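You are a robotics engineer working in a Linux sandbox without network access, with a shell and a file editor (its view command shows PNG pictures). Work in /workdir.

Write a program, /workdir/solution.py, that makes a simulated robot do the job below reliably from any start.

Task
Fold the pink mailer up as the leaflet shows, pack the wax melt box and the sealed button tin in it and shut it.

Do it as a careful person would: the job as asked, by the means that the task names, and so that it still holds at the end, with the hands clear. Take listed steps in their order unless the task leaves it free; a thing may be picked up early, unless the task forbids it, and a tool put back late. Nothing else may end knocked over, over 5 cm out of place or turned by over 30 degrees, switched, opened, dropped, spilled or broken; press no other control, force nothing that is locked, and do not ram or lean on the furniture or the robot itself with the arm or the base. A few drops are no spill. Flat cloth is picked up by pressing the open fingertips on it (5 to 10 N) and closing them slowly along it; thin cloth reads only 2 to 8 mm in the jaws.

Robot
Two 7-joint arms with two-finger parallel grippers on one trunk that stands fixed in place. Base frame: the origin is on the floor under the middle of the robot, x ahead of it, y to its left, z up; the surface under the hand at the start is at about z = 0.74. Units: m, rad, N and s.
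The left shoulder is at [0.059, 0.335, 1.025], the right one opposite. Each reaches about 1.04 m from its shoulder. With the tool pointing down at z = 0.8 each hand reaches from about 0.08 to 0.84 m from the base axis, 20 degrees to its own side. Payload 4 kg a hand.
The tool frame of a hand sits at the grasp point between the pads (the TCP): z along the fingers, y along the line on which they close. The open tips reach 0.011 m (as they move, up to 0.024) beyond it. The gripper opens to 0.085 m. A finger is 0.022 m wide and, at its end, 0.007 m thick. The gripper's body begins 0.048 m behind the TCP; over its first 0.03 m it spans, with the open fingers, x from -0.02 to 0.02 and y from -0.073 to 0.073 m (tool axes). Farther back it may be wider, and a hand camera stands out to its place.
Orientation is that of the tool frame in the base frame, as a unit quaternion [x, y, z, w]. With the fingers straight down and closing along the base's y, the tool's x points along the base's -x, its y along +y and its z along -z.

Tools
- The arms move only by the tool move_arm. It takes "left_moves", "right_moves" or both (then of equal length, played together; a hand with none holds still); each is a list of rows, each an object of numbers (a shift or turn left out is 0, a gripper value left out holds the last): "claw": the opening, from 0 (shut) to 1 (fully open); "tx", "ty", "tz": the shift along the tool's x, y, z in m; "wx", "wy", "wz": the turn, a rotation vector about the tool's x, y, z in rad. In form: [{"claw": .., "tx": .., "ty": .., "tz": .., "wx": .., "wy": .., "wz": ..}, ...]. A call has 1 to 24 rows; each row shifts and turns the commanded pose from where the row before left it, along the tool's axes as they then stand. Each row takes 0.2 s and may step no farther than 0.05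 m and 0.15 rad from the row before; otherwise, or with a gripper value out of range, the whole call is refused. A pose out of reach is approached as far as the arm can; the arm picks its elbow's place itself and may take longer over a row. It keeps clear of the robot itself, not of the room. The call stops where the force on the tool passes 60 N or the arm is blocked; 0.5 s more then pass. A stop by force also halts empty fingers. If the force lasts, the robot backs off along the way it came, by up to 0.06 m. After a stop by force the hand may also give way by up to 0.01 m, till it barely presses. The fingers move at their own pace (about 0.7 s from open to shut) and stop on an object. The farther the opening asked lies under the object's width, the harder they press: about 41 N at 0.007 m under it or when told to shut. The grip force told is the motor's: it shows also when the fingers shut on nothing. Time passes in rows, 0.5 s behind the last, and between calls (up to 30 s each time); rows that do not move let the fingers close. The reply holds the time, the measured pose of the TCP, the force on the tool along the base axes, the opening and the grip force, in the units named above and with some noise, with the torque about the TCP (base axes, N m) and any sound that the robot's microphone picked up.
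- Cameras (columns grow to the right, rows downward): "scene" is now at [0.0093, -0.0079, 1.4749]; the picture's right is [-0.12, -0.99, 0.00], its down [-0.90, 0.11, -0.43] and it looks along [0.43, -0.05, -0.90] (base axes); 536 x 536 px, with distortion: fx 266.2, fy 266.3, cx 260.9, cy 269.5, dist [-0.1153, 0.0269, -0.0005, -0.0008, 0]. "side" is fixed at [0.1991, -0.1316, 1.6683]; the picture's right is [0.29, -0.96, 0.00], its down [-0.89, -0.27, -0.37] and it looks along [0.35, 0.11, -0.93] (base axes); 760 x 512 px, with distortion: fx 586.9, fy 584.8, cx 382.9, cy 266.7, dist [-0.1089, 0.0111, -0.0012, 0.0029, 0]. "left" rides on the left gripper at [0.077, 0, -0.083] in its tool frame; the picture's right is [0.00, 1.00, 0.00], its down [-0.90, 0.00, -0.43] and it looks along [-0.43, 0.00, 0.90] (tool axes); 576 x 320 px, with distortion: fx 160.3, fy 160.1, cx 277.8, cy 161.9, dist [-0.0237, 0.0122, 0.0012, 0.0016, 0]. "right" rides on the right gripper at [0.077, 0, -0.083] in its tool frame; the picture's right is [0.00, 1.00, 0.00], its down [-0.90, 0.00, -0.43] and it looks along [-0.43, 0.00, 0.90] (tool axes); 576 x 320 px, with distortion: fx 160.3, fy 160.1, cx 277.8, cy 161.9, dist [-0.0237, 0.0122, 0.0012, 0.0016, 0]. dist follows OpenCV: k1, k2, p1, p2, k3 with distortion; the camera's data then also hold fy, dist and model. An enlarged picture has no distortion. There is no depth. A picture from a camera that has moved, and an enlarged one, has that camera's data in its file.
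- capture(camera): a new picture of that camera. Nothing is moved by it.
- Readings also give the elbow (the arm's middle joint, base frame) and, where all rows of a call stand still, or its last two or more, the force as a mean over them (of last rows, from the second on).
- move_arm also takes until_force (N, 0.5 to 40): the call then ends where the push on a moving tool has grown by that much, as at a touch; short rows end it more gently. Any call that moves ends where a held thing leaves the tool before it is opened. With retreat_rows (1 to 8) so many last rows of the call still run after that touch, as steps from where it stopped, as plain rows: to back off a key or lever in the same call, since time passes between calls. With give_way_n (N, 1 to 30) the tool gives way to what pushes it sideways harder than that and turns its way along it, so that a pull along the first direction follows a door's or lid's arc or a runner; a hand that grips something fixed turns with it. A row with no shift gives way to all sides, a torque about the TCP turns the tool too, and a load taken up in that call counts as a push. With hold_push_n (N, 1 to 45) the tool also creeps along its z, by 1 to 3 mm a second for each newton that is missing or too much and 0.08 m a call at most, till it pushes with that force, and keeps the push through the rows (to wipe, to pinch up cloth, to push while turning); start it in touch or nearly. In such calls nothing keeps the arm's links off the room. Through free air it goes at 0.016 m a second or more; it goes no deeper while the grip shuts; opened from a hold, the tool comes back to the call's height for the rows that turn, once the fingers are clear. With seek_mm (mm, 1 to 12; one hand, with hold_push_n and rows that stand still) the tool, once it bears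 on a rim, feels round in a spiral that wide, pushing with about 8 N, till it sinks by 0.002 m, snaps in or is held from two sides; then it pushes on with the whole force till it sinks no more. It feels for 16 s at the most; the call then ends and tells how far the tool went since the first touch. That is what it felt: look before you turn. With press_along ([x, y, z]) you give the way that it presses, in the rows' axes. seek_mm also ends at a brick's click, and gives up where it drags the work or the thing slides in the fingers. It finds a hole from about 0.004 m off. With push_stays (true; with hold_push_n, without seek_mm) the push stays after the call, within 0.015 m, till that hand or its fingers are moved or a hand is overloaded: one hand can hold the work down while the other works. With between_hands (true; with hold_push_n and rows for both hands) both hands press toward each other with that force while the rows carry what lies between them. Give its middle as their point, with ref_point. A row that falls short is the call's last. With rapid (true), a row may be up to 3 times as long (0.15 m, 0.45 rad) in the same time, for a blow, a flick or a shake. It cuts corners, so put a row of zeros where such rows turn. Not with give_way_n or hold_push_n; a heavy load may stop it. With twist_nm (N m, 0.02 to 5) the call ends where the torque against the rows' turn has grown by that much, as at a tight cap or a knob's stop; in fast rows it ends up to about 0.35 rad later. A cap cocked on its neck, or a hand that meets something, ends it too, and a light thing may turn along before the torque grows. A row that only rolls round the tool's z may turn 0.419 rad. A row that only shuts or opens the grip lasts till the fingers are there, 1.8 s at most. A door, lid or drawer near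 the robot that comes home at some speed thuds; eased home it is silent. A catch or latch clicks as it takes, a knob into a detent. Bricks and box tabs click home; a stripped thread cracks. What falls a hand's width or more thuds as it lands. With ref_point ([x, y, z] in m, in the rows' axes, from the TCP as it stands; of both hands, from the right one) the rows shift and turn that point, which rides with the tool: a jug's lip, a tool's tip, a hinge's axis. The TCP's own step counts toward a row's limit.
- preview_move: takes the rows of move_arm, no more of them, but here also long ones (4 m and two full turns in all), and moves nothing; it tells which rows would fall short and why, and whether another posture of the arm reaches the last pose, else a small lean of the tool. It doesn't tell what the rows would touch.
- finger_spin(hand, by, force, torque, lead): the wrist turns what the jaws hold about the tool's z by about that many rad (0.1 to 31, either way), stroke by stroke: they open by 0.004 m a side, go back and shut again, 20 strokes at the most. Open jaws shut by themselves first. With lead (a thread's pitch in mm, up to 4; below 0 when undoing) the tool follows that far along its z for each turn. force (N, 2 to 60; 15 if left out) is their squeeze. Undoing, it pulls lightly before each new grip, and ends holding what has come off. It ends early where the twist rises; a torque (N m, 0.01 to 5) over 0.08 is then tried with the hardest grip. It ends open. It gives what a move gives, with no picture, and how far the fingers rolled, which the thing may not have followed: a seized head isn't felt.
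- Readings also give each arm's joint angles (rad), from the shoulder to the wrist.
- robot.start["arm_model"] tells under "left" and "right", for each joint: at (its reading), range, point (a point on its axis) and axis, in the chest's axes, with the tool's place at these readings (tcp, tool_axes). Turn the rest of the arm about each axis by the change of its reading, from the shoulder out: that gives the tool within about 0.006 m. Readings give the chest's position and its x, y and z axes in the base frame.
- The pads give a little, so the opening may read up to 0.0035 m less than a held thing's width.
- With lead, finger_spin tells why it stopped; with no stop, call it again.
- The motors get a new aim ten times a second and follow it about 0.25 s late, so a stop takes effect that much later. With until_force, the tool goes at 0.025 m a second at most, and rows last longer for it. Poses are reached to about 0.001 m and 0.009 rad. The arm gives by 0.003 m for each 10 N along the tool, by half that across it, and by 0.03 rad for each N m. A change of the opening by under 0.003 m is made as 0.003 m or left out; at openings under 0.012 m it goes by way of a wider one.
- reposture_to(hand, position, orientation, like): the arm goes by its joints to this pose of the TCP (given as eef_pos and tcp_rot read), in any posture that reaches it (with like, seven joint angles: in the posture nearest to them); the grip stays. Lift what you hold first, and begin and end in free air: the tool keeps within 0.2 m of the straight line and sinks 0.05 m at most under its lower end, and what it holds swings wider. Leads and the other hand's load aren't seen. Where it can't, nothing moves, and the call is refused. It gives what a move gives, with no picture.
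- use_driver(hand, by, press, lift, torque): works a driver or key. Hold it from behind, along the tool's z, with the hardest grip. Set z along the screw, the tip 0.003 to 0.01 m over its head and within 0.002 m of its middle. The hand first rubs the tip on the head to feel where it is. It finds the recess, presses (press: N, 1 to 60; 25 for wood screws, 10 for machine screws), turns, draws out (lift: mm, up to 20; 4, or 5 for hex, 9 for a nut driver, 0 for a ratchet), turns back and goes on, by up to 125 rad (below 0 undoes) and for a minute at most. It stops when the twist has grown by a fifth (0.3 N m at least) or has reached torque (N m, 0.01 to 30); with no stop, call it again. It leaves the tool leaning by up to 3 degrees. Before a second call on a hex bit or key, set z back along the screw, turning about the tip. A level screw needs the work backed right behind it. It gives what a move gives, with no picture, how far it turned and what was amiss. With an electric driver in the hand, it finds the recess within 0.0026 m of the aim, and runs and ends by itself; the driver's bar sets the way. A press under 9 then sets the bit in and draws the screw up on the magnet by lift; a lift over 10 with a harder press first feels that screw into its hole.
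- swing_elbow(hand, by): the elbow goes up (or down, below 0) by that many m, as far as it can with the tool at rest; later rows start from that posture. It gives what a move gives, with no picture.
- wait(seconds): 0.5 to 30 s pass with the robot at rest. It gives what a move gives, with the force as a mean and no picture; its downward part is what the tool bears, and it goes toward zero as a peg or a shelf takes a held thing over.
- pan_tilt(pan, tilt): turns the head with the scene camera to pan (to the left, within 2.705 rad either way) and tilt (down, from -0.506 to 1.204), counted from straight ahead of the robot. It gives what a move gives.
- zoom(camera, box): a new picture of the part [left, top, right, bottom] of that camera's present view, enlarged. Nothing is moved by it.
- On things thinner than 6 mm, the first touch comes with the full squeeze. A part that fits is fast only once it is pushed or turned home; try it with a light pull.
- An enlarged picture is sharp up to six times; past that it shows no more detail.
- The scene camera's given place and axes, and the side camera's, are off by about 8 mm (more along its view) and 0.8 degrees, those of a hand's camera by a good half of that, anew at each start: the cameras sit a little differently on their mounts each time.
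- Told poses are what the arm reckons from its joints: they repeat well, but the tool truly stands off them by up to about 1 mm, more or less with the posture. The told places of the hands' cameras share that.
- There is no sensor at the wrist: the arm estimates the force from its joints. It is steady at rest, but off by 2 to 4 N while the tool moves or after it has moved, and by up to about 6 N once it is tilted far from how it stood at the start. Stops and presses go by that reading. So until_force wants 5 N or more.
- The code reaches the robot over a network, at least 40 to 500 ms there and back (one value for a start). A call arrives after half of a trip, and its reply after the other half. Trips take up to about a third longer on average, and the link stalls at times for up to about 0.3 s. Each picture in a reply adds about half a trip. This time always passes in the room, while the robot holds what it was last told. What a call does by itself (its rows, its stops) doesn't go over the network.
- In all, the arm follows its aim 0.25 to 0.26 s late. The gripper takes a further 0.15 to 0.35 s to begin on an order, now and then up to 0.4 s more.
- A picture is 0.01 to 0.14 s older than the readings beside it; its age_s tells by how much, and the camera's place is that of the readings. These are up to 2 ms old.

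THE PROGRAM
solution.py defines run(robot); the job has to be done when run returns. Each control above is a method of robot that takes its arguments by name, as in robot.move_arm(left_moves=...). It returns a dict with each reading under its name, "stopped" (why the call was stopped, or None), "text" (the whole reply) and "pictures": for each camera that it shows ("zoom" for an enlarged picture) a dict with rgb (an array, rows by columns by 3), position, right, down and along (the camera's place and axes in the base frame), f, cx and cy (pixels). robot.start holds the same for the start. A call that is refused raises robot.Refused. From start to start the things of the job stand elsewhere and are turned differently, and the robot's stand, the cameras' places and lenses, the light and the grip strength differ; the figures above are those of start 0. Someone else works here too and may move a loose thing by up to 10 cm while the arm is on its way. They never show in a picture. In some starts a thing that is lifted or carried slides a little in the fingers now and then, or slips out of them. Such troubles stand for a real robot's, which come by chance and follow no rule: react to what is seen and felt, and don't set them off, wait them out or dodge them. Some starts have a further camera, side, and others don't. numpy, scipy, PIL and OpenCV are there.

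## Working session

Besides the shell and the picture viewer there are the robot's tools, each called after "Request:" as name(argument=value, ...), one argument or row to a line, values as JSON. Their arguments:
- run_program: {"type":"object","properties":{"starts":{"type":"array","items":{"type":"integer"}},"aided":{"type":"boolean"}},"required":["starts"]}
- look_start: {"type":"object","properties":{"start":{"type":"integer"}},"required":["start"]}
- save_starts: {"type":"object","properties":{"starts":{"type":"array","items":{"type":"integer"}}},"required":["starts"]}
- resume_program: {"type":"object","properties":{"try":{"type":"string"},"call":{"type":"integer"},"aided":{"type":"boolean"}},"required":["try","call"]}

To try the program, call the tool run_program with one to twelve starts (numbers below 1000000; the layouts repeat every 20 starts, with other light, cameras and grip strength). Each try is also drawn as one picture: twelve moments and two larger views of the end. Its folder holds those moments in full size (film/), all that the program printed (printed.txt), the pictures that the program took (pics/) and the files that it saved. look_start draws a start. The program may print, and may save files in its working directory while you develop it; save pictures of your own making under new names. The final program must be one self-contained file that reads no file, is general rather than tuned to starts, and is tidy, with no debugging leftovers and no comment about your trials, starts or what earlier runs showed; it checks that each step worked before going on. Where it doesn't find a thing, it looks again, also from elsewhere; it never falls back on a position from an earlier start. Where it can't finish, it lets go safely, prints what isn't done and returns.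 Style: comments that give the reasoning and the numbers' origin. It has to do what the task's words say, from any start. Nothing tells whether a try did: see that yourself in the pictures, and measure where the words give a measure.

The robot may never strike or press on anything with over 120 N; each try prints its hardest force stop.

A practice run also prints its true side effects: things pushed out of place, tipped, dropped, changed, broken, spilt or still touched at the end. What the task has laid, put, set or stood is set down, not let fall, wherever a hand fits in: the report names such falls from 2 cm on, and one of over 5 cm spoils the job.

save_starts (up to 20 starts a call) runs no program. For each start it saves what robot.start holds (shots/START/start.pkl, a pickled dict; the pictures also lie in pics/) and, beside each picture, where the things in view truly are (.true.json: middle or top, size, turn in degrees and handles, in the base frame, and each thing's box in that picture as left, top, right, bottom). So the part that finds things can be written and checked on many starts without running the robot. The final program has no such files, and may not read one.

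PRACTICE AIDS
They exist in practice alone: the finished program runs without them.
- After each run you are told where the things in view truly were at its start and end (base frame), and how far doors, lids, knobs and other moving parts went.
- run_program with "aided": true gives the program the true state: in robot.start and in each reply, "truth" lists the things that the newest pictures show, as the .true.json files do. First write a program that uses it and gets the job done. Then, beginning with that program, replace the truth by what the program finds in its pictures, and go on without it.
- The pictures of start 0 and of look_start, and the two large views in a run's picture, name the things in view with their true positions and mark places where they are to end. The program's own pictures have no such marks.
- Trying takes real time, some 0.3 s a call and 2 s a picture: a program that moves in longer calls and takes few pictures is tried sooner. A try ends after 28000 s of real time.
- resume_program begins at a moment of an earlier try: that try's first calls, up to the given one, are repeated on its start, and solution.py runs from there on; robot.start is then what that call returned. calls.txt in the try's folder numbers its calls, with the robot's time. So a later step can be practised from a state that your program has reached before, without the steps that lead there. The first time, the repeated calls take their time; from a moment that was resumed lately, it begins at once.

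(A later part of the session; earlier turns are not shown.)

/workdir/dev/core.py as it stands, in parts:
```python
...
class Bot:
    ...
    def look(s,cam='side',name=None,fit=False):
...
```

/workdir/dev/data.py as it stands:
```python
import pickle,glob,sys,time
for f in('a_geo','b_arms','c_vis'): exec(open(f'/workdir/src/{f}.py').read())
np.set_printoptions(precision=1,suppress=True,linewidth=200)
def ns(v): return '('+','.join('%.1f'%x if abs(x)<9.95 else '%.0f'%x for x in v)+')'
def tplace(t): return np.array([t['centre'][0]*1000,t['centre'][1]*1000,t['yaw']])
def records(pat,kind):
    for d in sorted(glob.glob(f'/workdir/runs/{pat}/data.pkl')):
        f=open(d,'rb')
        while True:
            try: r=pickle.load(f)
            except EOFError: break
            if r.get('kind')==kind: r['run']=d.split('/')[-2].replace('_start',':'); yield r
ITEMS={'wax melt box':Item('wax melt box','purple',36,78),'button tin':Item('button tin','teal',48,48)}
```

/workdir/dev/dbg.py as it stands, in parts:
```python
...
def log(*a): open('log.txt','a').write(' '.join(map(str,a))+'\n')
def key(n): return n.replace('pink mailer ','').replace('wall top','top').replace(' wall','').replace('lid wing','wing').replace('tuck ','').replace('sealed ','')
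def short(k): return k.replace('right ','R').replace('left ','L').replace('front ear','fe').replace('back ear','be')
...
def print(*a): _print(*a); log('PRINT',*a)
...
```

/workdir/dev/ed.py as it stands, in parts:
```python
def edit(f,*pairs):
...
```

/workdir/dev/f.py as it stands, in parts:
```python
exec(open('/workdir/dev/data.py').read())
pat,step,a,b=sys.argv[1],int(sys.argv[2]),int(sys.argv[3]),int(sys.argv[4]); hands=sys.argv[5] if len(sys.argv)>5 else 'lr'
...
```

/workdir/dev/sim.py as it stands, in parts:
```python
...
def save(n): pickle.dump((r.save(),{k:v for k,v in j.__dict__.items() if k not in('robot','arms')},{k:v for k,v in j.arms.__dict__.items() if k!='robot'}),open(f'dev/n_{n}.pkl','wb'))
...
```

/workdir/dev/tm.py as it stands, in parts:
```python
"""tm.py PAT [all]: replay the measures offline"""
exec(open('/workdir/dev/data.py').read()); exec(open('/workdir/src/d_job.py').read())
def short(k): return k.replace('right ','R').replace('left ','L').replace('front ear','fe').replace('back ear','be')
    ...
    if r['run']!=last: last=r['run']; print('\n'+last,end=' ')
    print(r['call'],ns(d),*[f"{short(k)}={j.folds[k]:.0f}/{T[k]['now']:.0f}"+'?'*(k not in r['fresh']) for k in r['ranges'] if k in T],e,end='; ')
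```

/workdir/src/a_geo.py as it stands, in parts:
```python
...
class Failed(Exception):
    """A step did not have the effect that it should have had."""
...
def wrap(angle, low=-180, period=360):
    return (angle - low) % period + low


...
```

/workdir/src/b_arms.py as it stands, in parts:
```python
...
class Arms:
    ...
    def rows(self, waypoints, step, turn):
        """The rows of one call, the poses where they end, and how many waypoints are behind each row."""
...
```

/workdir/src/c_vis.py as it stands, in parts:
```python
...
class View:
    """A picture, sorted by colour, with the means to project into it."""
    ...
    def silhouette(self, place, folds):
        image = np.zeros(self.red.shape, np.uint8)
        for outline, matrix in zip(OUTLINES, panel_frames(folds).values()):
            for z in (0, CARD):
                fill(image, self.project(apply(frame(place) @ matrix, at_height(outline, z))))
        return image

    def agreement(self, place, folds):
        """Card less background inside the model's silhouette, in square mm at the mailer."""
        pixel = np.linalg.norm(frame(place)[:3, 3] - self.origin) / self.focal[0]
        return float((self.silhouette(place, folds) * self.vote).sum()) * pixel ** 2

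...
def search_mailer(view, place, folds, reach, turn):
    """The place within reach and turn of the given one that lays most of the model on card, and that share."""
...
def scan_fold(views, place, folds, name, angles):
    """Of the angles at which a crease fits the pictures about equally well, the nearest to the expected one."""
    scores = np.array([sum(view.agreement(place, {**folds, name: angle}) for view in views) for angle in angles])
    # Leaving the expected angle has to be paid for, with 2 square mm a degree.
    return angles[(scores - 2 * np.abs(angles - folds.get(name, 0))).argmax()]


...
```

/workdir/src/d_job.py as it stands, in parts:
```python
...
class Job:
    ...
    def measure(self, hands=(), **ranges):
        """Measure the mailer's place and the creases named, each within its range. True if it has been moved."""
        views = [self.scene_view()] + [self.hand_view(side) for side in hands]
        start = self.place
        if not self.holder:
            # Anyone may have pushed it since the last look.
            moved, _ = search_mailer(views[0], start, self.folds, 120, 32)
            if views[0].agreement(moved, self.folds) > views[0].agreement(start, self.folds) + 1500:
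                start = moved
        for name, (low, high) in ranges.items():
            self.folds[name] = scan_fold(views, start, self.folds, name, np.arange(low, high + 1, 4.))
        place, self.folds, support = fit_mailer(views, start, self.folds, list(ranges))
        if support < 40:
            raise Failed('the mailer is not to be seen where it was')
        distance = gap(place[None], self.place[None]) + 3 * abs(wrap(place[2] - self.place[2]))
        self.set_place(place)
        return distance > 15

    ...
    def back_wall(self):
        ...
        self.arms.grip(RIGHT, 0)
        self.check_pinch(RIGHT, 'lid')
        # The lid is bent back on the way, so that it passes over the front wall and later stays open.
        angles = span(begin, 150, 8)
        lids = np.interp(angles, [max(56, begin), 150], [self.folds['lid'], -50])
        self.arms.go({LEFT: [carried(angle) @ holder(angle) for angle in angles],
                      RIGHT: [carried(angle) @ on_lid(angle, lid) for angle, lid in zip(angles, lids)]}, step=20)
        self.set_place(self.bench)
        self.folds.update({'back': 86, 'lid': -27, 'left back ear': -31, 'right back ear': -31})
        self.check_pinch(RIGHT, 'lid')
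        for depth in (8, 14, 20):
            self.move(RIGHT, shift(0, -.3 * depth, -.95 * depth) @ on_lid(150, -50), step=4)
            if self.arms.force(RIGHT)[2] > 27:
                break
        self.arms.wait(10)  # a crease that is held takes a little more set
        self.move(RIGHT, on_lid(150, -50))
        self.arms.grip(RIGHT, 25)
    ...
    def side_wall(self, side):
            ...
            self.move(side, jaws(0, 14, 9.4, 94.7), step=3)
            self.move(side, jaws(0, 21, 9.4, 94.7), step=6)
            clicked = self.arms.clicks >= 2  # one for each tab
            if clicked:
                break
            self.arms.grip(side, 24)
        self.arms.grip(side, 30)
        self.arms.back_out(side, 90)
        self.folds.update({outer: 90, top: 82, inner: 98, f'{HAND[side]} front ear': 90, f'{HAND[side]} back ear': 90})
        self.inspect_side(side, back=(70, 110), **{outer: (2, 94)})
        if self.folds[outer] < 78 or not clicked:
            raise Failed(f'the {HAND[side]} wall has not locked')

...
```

View /workdir/dev/v.png

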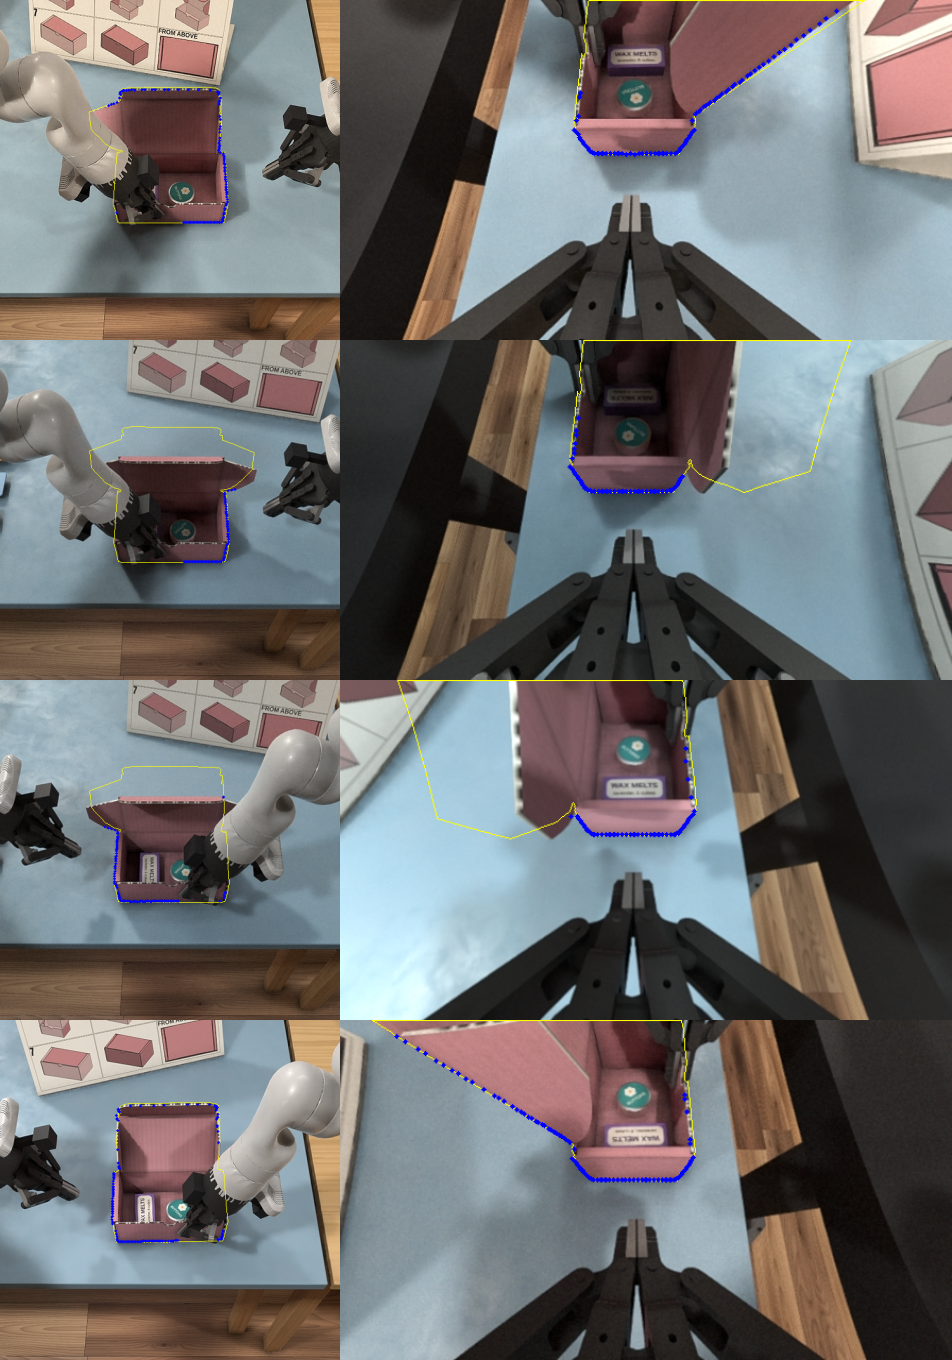

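```bash
cd /workdir; for s in 0 2 3 4 8 9 11 14 15 17 18 19; do echo "== $s: $(grep -E '^[0-9]+ ' runs/046_start$s/log.txt | awk '{n=$(NF-1); sub("@","",n); if(p!="") printf "%s:%d ", k, n-p; p=n; k=$1}')"; sed -n '1,/^10 /p' runs/046_start$s/log.txt | grep -E 'PRINT|SHORT|stopped|!|F\(|reposture|MOVED|park|closer|aside|None' | cut -c1-150; done
```

```text
== 0: 0:23 1:23 2:23 3:30 4:14 5:22 6:28 7:34 8:35 9:21 10:19 11:10 12:44 
  25 park 
   152> heard: click, click | stopped in row 3 (left hand): the held thing left the tool; the commanded pose is now the 
   185> stopped in row 3 (right hand): the held thing left the tool; the commanded pose is now the
   188> stopped in row 3 (right hand): the held thing left the tool; the commanded pose is now the
  222 push_aside 
== 2: 0:23 1:16 2:23 3:30 4:14 5:22 6:28 7:34 8:37 9:21 10:19 11:10 12:19 
  32 M(466,9.1,-94) err(1.1,0.1,0.1) MOVED 
   145> stopped in row 3 (left hand): the held thing left the tool; the commanded pose is now the 
   178> stopped in row 3 (right hand): the held thing left the tool; the commanded pose is now the
   181> stopped in row 3 (right hand): the held thing left the tool; the commanded pose is now the
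  217 push_aside 
== 3: 0:23 1:30 2:23 3:30 4:14 5:48 6:28 7:34 8:37 9:21 10:19 11:10 12:69 
  25 park 
  46 M(483,-24,-85) err(-0.6,-0.7,-0.4) MOVED 
PRINT fold the left ears: an ear has not stayed in
   187> stopped in row 3 (left hand): the held thing left the tool; the commanded pose is now the 
   217> stopped in row 3 (right hand): the held thing left the tool; the commanded pose is now the
   220> stopped in row 3 (right hand): the held thing left the tool; the commanded pose is now the
  257 push_aside 
== 4: 0:23 1:16 2:23 3:29 4:14 5:22 6:38 7:34 8:37 9:21 10:19 11:10 12:19 
  32 M(474,13,-87) err(-0.6,0.1,-0.1) MOVED 
   146> stopped in row 3 (left hand): the held thing left the tool; the commanded pose is now the 
   156> stopped in row 3 (left hand): the held thing left the tool; the commanded pose is now the 
   187> stopped in row 3 (right hand): the held thing left the tool; the commanded pose is now the
   190> stopped in row 3 (right hand): the held thing left the tool; the commanded pose is now the
   220> stopped in row 1 (left hand): the force on the tool changed by as much as was asked; the c
  226 push_aside 
== 8: 0:23 1:30 2:23 3:30 4:14 5:22 6:27 7:32 8:35 9:21 10:19 11:10 12:19 
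  25 park 
  46 M(416,14,-91) err(-0.5,0.4,-0.2) MOVED 
  226 push_aside 
== 9: 0:23 1:68 2:23 3:29 4:14 5:22 6:28 7:32 8:37 9:21 10:19 11:10 12:19 
  25 park 
  46 M(447,-53,3.0) err(-1.4,0.5,0.0) MOVED 
  53 M(432,-63,-32) err(-1.7,0.4,-0.7) MOVED 
  56 park 
  77 M(400,-39,-69) err(-0.2,0.2,-0.1) MOVED 
  84 M(391,-20,-86) err(-0.7,-0.1,-0.0) MOVED 
   198> stopped in row 3 (left hand): the held thing left the tool; the commanded pose is now the 
  266 push_aside 
== 11: 0:23 1:16 2:23 3:30 4:14 5:22 6:29 7:34 8:35 9:21 10:19 11:10 
  32 M(434,5.8,-86) err(-0.0,0.8,-0.1) MOVED 
   49> lF(-0.2,6.5,42)
   145> stopped in row 3 (left hand): the held thing left the tool; the commanded pose is now the 
   147> stopped in row 3 (left hand): the held thing left the tool; the commanded pose is now the 
   180> heard: click, click | stopped in row 3 (right hand): the held thing left the tool; the commanded pose is now the
   182> stopped in row 3 (right hand): the held thing left the tool; the commanded pose is now the
  216 push_aside 
== 14: 0:23 1:9 2:23 3:30 4:14 5:22 6:29 7:36 8:53 9:21 10:19 11:10 
   138> stopped in row 3 (left hand): the held thing left the tool; the commanded pose is now the 
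   140> heard: click, click | stopped in row 3 (left hand): the held thing left the tool; the commanded pose is now the 
   170> stopped in row 3 (right hand): the held thing left the tool; the commanded pose is now the
   174> heard: click, click | stopped in row 3 (right hand): the held thing left the tool; the commanded pose is now the
   176> stopped in row 3 (right hand): the held thing left the tool; the commanded pose is now the
   177> stopped in row 1 (right hand): the held thing left the tool; the commanded pose is now the
   203> stopped in row 7 (left hand): the held thing left the tool; the commanded pose is now the 
PRINT pack the wax melt box: it slipped out of the fingers
  229 push_aside 
== 15: 0:23 1:16 2:23 3:29 4:14 5:22 6:28 7:34 8:35 9:32 10:19 11:10 12:19 
  32 M(493,7.9,-97) err(-0.4,-1.1,0.5) MOVED 
  39 M(483,3.6,-93) err(0.2,-0.4,0.4) MOVED 
   146> stopped in row 3 (left hand): the held thing left the tool; the commanded pose is now the 
   177> stopped in row 3 (right hand): the held thing left the tool; the commanded pose is now the
   180> stopped in row 3 (right hand): the held thing left the tool; the commanded pose is now the
   208> stopped in row 1 (left hand): the force on the tool changed by as much as was asked; the c
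  214 push_aside 
PRINT pack the button tin: the button tin has been moved
   249> stopped in row 1 (right hand): the force on the tool changed by as much as was asked; the 
== 17: 0:23 1:30 2:23 3:30 4:14 5:22 6:29 7:33 8:37 9:21 10:19 11:10 12:44 
  25 park 
  46 M(474,16,-86) err(0.6,-0.5,-0.0) MOVED 
   160> heard: click, click | stopped in row 3 (left hand): the held thing left the tool; the commanded pose is now the 
   163> stopped in row 3 (left hand): the held thing left the tool; the commanded pose is now the 
   196> stopped in row 3 (right hand): the held thing left the tool; the commanded pose is now the
  231 push_aside 
== 18: 0:23 1:9 2:23 3:30 4:14 5:22 6:28 7:34 8:52 9:21 10:19 11:10 12:19 
   140> stopped in row 3 (left hand): the held thing left the tool; the commanded pose is now the 
   171> stopped in row 3 (right hand): the held thing left the tool; the commanded pose is now the
   174> stopped in row 3 (right hand): the held thing left the tool; the commanded pose is now the
   201> stopped in row 22 (left hand): the held thing left the tool; the commanded pose is now the
PRINT pack the wax melt box: it slipped out of the fingers
   219> stopped in row 1 (left hand): the force on the tool changed by as much as was asked; the c
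  225 push_aside 
== 19: 0:23 1:37 2:23 3:30 4:14 5:22 6:29 7:32 8:35 9:21 10:19 11:10 12:19 
  25 park 
  39 park 
   165> stopped in row 3 (left hand): the held thing left the tool; the commanded pose is now the 
   169> stopped in row 3 (left hand): the held thing left the tool; the commanded pose is now the 
  235 push_aside 
```

```bash
cd /workdir; for s in 8 9 15 18 19; do echo == $s; sed -n '/^11 /,$p' runs/046_start$s/log.txt | cut -c1-160; done; sed -n '/^5 /,/^6 /p' runs/046_start3/log.txt; python3 - <<'E'
from PIL import Image
ims=[Image.open(f'/workdir/runs/046_start{s}/film.png').crop((640,620,1280,980)).resize((427,240)) for s in (2,8,9,15,18,19)]
m=Image.new('RGB',(1281,480))
for i,im in enumerate(ims): m.paste(im,(i%3*427,i//3*240))
m.save('/workdir/dev/v.png')
E
```

```text
== 8
11 fold the right wing @276 555s
  286 M(453,-0.3,-89) err(-2.0,-1.3,1.0) Rwing=122/0?  
12 fold the left wing @286 577s
  305 M(451,1.6,-90) err(-0.9,0.6,-0.6) Lwing=94/92  
13 shut the lid @305 629s
   322> stopped in row 3 (left hand): the held thing left the tool; the commanded pose is now the 
  331 M(452,0.6,-89) err(-0.4,-0.4,-0.3) lid=95/-29? [Linner 86] [Ltop 95] [Rwing 91]  
end @335 708s
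PRINT done
== 9
11 fold the right wing @316 557s
  326 M(451,-1.1,-89) err(-2.7,-1.1,1.0) Rwing=106/1?  
12 fold the left wing @326 579s
  345 M(450,3.0,-90) err(-1.0,1.0,-0.8) Lwing=120/94  
13 shut the lid @345 630s
  370 M(450,2.8,-90) err(-1.2,0.8,-1.1) lid=93/-30? [Linner 86] [Ltop 93] [Lwing 94] [Rwing 94]  
end @374 704s
PRINT done
== 15
11 fold the right wing @275 636s
  285 M(452,0.2,-89) err(-1.7,-0.8,0.9) Rwing=114/1?  
12 fold the left wing @285 662s
  304 M(453,2.8,-89) err(2.1,0.8,0.1) Lwing=97/1?  
13 shut the lid @304 718s
   321> stopped in row 3 (left hand): the held thing left the tool; the commanded pose is now the 
  330 M(450,0.9,-90) err(-0.0,-0.1,-0.0) lid=92/-30? [Linner 86] [Ltop 94] [Rwing 93]  
end @334 806s
PRINT done
== 18
11 fold the right wing @275 606s
  285 M(458,2.9,-89) err(-0.2,0.9,0.6) Rwing=118/1?  
12 fold the left wing @285 631s
  304 M(460,0.9,-89) err(0.2,-1.1,0.6) Lwing=126/1?  
13 shut the lid @304 688s
  329 M(460,2.1,-90) err(1.1,0.1,0.3) lid=95/-30? [Linner 85] [Ltop 95] [Lwing 95] [Rwing 94]  
end @333 774s
PRINT done
== 19
11 fold the right wing @285 538s
  295 M(455,1.5,-90) err(-1.4,0.5,0.5) Rwing=113/1?  
12 fold the left wing @295 560s
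  314 M(454,1.3,-90) err(-1.1,0.3,0.4) Lwing=121/1?  
13 shut the lid @314 611s
  339 M(454,1.8,-90) err(-0.1,0.8,0.3) lid=109/-29? [Linner 86] [Ltop 95] [Lwing 91] [Rwing 91]  
end @343 689s
PRINT done
5 fold the left ears @120 248s
  142 M(454,1.2,-91) err(-0.6,0.2,-0.6) back=81/82 Lbe=92/89 Lfe=29/88  
PRINT fold the left ears: an ear has not stayed in
  142 withdraw 
  155 M(456,0.0,-90) err(-0.3,0.0,0.1) [front 74] [Lfe 88] lid-29  
  168 M(454,-0.3,-90) err(-1.0,-0.3,0.1) back=80/80 Lbe=100/94 Lfe=82/91  
6 lock the left wall @168 365s
```

View /workdir/dev/v.png

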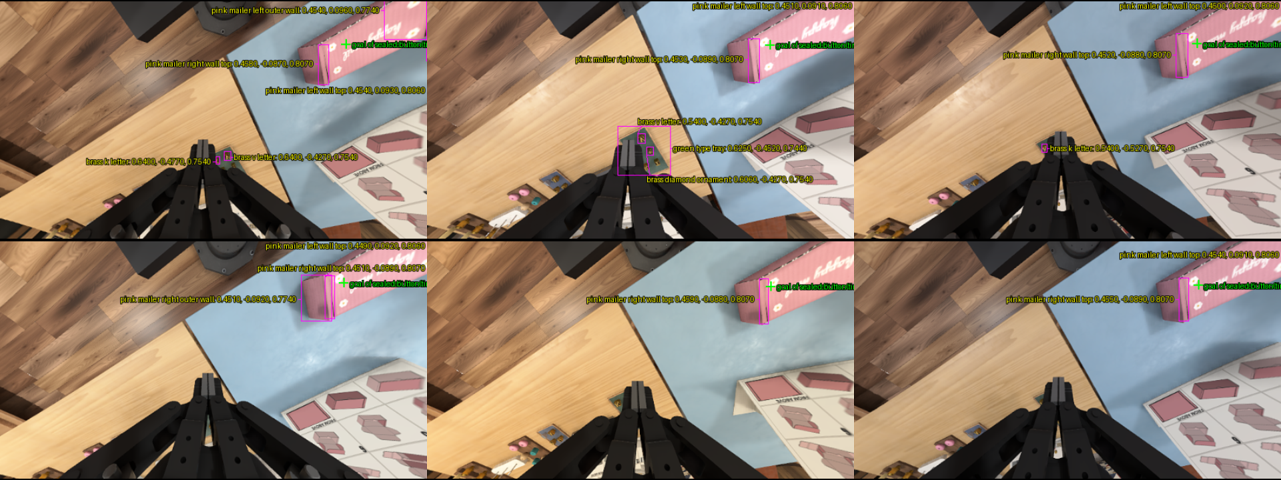

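```bash
cd /workdir; cp -r src dev/src_046; python3 - <<'E'
exec(open('/workdir/dev/ed.py').read())
edit('src/d_job.py',
('''        start = self.place
        if not self.holder:''','''        place, self.folds, support = fit_mailer''','''        start = self.place
        if not self.holder:
            # Anyone may have pushed it since the last look. A crease that is not as expected must not look like that.
            guesses = [self.folds] + [{**self.folds, name: angle} for name, limits in list(ranges.items())[:1]
                                      for angle in np.linspace(*limits, 5)]
            found = [(search_mailer(views[0], start, folds, 120, 32)[0], folds) for folds in guesses]
            moved = max(found, key=lambda model: views[0].agreement(*model))
            if views[0].agreement(*moved) > max(views[0].agreement(start, folds) for folds in guesses) + 1500:
                start = moved[0]
        for _ in range(min(2, len(ranges))):
            for name, (low, high) in ranges.items():
                self.folds[name] = scan_fold(views, start, self.folds, name, np.arange(low, high + 1, 4.))
'''),
("""            raise Failed('the mailer is not to be seen where it was')
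""","""            raise Failed('the mailer is not to be seen where it was')
        self.folds.update({name: np.clip(self.folds[name], *limits) for name, limits in ranges.items()})
"""))
E
cat dev/ed.py; sed -n '/def measure/,/return distance/p' src/d_job.py
cat > dev/tw.py <<'E'
"""tw.py PAT STEPWORD "dict(ranges)" : replay measures with other ranges"""
exec(open('/workdir/dev/data.py').read()); exec(open('/workdir/src/d_job.py').read())
def short(k): return k.replace('right ','R').replace('left ','L').replace('front ear','fe').replace('back ear','be')
last=None
for r in records(sys.argv[1],'measure'):
    if not r['ranges'] or sys.argv[2] not in r['step']: continue
    j=Job.__new__(Job); j.arms=type('A',(),{})(); j.place,j.folds=r['before'][0].copy(),dict(r['before'][1]); j.holder=r['holder']; vs=[View(*a) for a in r['views']]; it=iter(vs[1:])
    j.scene_view=lambda:vs[0]; j.hand_view=lambda s:next(it); t0=time.time(); e=''; R=r['ranges']; R=eval(sys.argv[3])
    try: j.measure([0]*(len(vs)-1),**R)
    except Failed as x: e=x
    T=r['truth']; d=j.place-tplace(T['pink mailer']); d[2]=wrap(d[2])
    if r['run']!=last: last=r['run']; print('\n'+last,end=' ')
    print(r['call'],ns(d),*[f"{short(k)}={j.folds[k]:.0f}"+(f"/{T[k]['now']:.0f}" if k in r['fresh'] else '') for k in R],e,'%.0fs'%(time.time()-t0),end='; ')
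E
python3 dev/tw.py "046*" wing "dict(lid=(-42,30),**R)"; python3 dev/tw.py "046*" shut "dict(lid=(-30,94),flap=(30,94))"
```

```text
def edit(f,*pairs):
    f='/workdir/'+f; s=open(f).read()
    for p in pairs:
        if len(p)==2:
            assert p[0] in s,p[0]
            s=s.replace(*p)
        else:
            a=s.index(p[0]); b=s.index(p[1],a); s=s[:a]+p[2]+s[b:]
    open(f,'w').write(s)
    def measure(self, hands=(), **ranges):
        """Measure the mailer's place and the creases named, each within its range. True if it has been moved."""
        views = [self.scene_view()] + [self.hand_view(side) for side in hands]
        start = self.place
        if not self.holder:
            # Anyone may have pushed it since the last look. A crease that is not as expected must not look like that.
            guesses = [self.folds] + [{**self.folds, name: angle} for name, limits in list(ranges.items())[:1]
                                      for angle in np.linspace(*limits, 5)]
            found = [(search_mailer(views[0], start, folds, 120, 32)[0], folds) for folds in guesses]
            moved = max(found, key=lambda model: views[0].agreement(*model))
            if views[0].agreement(*moved) > max(views[0].agreement(start, folds) for folds in guesses) + 1500:
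                start = moved[0]
        for _ in range(min(2, len(ranges))):
            for name, (low, high) in ranges.items():
                self.folds[name] = scan_fold(views, start, self.folds, name, np.arange(low, high + 1, 4.))
        place, self.folds, support = fit_mailer(views, start, self.folds, list(ranges))
        if support < 40:
            raise Failed('the mailer is not to be seen where it was')
        self.folds.update({name: np.clip(self.folds[name], *limits) for name, limits in ranges.items()})
        distance = gap(place[None], self.place[None]) + 3 * abs(wrap(place[2] - self.place[2]))
        self.set_place(place)
        return distance > 15

046:0 282 (-0.2,-1.9,0.6) lid=-24 Rwing=115  1s; 301 (1.1,0.3,0.3) lid=8 Lwing=4/1  1s; 326 (1.0,-0.7,0.2) lid=8 Lwing=4/1  1s; 
046:11 276 (-0.2,0.0,0.1) lid=-25 Rwing=108  1s; 295 (0.2,0.4,0.0) lid=5 Lwing=5/4  1s; 320 (0.7,0.1,-0.3) lid=5 Lwing=5/4  1s; 345 (0.6,0.0,-0.2) lid=5 Lwing=5/4  1s; 370 (-0.0,0.6,0.1) lid=5 Lwing=6/4  1s; 
046:14 289 (0.1,-0.3,0.0) lid=4 Rwing=7/5  1s; 308 (0.9,-0.4,0.3) lid=5 Lwing=3/1  1s; 333 (1.0,-0.3,-0.3) lid=5 Lwing=3/1  1s; 358 (1.0,0.0,0.0) lid=5 Lwing=3/1  1s; 383 (1.0,0.1,-0.3) lid=5 Lwing=3/1  1s; 
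046:15 285 (-0.4,-0.7,0.4) lid=-26 Rwing=116  1s; 304 (1.3,1.0,-0.2) lid=-28 Lwing=97  1s; 
046:17 291 (0.4,-0.4,0.2) lid=-26 Rwing=120  1s; 310 (1.4,-0.2,0.1) lid=7 Lwing=8/5  1s; 335 (1.2,0.4,0.2) lid=7 Lwing=8/5  1s; 
046:18 285 (0.4,0.8,0.3) lid=-26 Rwing=117  1s; 304 (0.6,-0.8,0.6) lid=-24 Lwing=102  1s; 
046:19 295 (-0.6,0.6,0.2) lid=-25 Rwing=94  1s; 314 (-0.4,0.6,0.7) lid=-24 Lwing=115  1s; 
046:2 277 (0.3,0.0,0.7) lid=-25 Rwing=96  1s; 296 (1.1,0.8,0.7) lid=-25 Lwing=93/91  1s; 
046:3 317 (-0.6,-2.3,-0.2) lid=-25 Rwing=114  1s; 336 (-0.5,-0.2,-0.1) lid=8 Lwing=8/3  1s; 361 (-0.6,-0.2,-0.1) lid=7 Lwing=7/3  1s; 386 (-0.6,0.6,0.2) lid=7 Lwing=7/3  1s; 
046:4 286 (-1.0,-0.9,0.1) lid=-25 Rwing=105  1s; 305 (-0.5,0.7,-0.1) lid=-24 Lwing=96  1s; 
046:8 286 (-1.3,-1.2,0.6) lid=-25 Rwing=113  1s; 305 (-0.1,1.1,-0.1) lid=-23 Lwing=95/92  1s; 
046:9 326 (-2.2,-1.3,0.6) lid=-24 Rwing=101  1s; 345 (-0.7,1.2,-0.6) lid=-22 Lwing=97/94  1s; 
046:0 354 (1.0,-1.3,-0.1) lid=7 flap=80  1s; 376 (0.8,-1.5,-0.3) lid=6/3 flap=84  1s; 402 (1.3,-1.7,0.7) lid=4 flap=80  1s; 
046:15 330 (-0.0,-0.2,0.0) lid=87 flap=81  1s; 
046:17 363 (1.8,-0.2,0.3) lid=3 flap=77  1s; 388 (1.0,-1.5,-0.1) lid=30 flap=69  1s; 398 (0.8,-1.3,0.2) lid=30 flap=84  1s; 422 (0.5,-0.7,-0.1) lid=40 flap=31  1s; 432 (0.4,-0.9,-0.0) lid=39 flap=30  1s; 456 (0.5,-1.2,0.5) lid=39 flap=30  1s; 
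046:18 329 (0.9,0.1,0.3) lid=94 flap=78  1s; 
046:19 339 (-0.1,0.7,0.3) lid=94 flap=77  1s; 
046:2 322 (0.7,0.6,0.2) lid=45 flap=66  1s; 332 (0.8,0.6,0.2) lid=53 flap=66  1s; 356 (0.9,-0.1,0.2) lid=94 flap=75  1s; 
046:3 414 (-0.2,-1.0,-0.1) lid=5 flap=77  1s; 436 (-0.5,-0.3,-0.2) lid=-2 flap=75  1s; 459 (-0.6,-0.9,-0.1) lid=62 flap=93  1s; 
046:4 330 (-0.7,0.5,-0.2) lid=47 flap=66  1s; 340 (-0.9,0.6,-0.3) lid=42 flap=78  1s; 363 (-0.2,0.4,-0.4) lid=47 flap=70  1s; 373 (-0.5,0.5,-0.4) lid=44 flap=71  1s; 396 (-0.9,0.4,0.1) lid=54 flap=74  1s; 406 (-0.8,0.4,0.0) lid=45 flap=67  1s; 429 (-1.1,0.9,-0.4) lid=51 flap=55  1s; 
046:8 331 (-0.5,-0.4,-0.2) lid=94 flap=77  1s; 
046:9 370 (-1.3,0.8,-1.0) lid=86 flap=81  1s; 
```

```bash
cd /workdir; cat > dev/ov2.py <<'E'
"""ov2.py PAT "[(run,call)]" RANGES [vote]: refit and overlay"""
exec(open('/workdir/dev/data.py').read()); exec(open('/workdir/src/d_job.py').read()); rows=[]
for r in records(sys.argv[1],'measure'):
    if (r['run'],r['call']) not in eval(sys.argv[2]): continue
    j=Job.__new__(Job); j.arms=type('A',(),{})(); j.place,j.folds=r['before'][0].copy(),dict(r['before'][1]); j.holder=r['holder']; vs=[View(*a) for a in r['views']]; it=iter(vs[1:])
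    j.scene_view=lambda:vs[0]; j.hand_view=lambda s:next(it); R=r['ranges']; R=eval(sys.argv[3]); j.measure([0]*(len(vs)-1),**R); print(r['run'],r['call'],{k:round(j.folds[k]) for k in R}); ims=[]
    for v,a in zip(vs,r['views']):
        im=a[0]['rgb'].copy()
        if len(sys.argv)>4: im=(im*.6+np.dstack([v.vote>0,v.vote<0,v.table])*90).astype(np.uint8)
        for c in cv2.findContours(v.silhouette(j.place,j.folds),cv2.RETR_LIST,cv2.CHAIN_APPROX_NONE)[0]: cv2.polylines(im,[c],True,(255,255,0),1)
        ims.append(cv2.resize(im,(int(im.shape[1]*300/im.shape[0]),300),interpolation=cv2.INTER_AREA))
    rows.append(np.hstack(ims))
w=max(r.shape[1] for r in rows); cv2.imwrite('/workdir/dev/v.png',np.vstack([np.pad(r,((0,0),(0,w-r.shape[1]),(0,0))) for r in rows])[:,:,::-1])
E
python3 dev/ov2.py "046*" "[('046:2',332),('046:4',340),('046:9',370)]" "dict(lid=(-30,94),flap=(30,94))"
```

```text
046:2 332 {'lid': 53, 'flap': 66}
046:4 340 {'lid': 42, 'flap': 78}
046:9 370 {'lid': 86, 'flap': 81}
```

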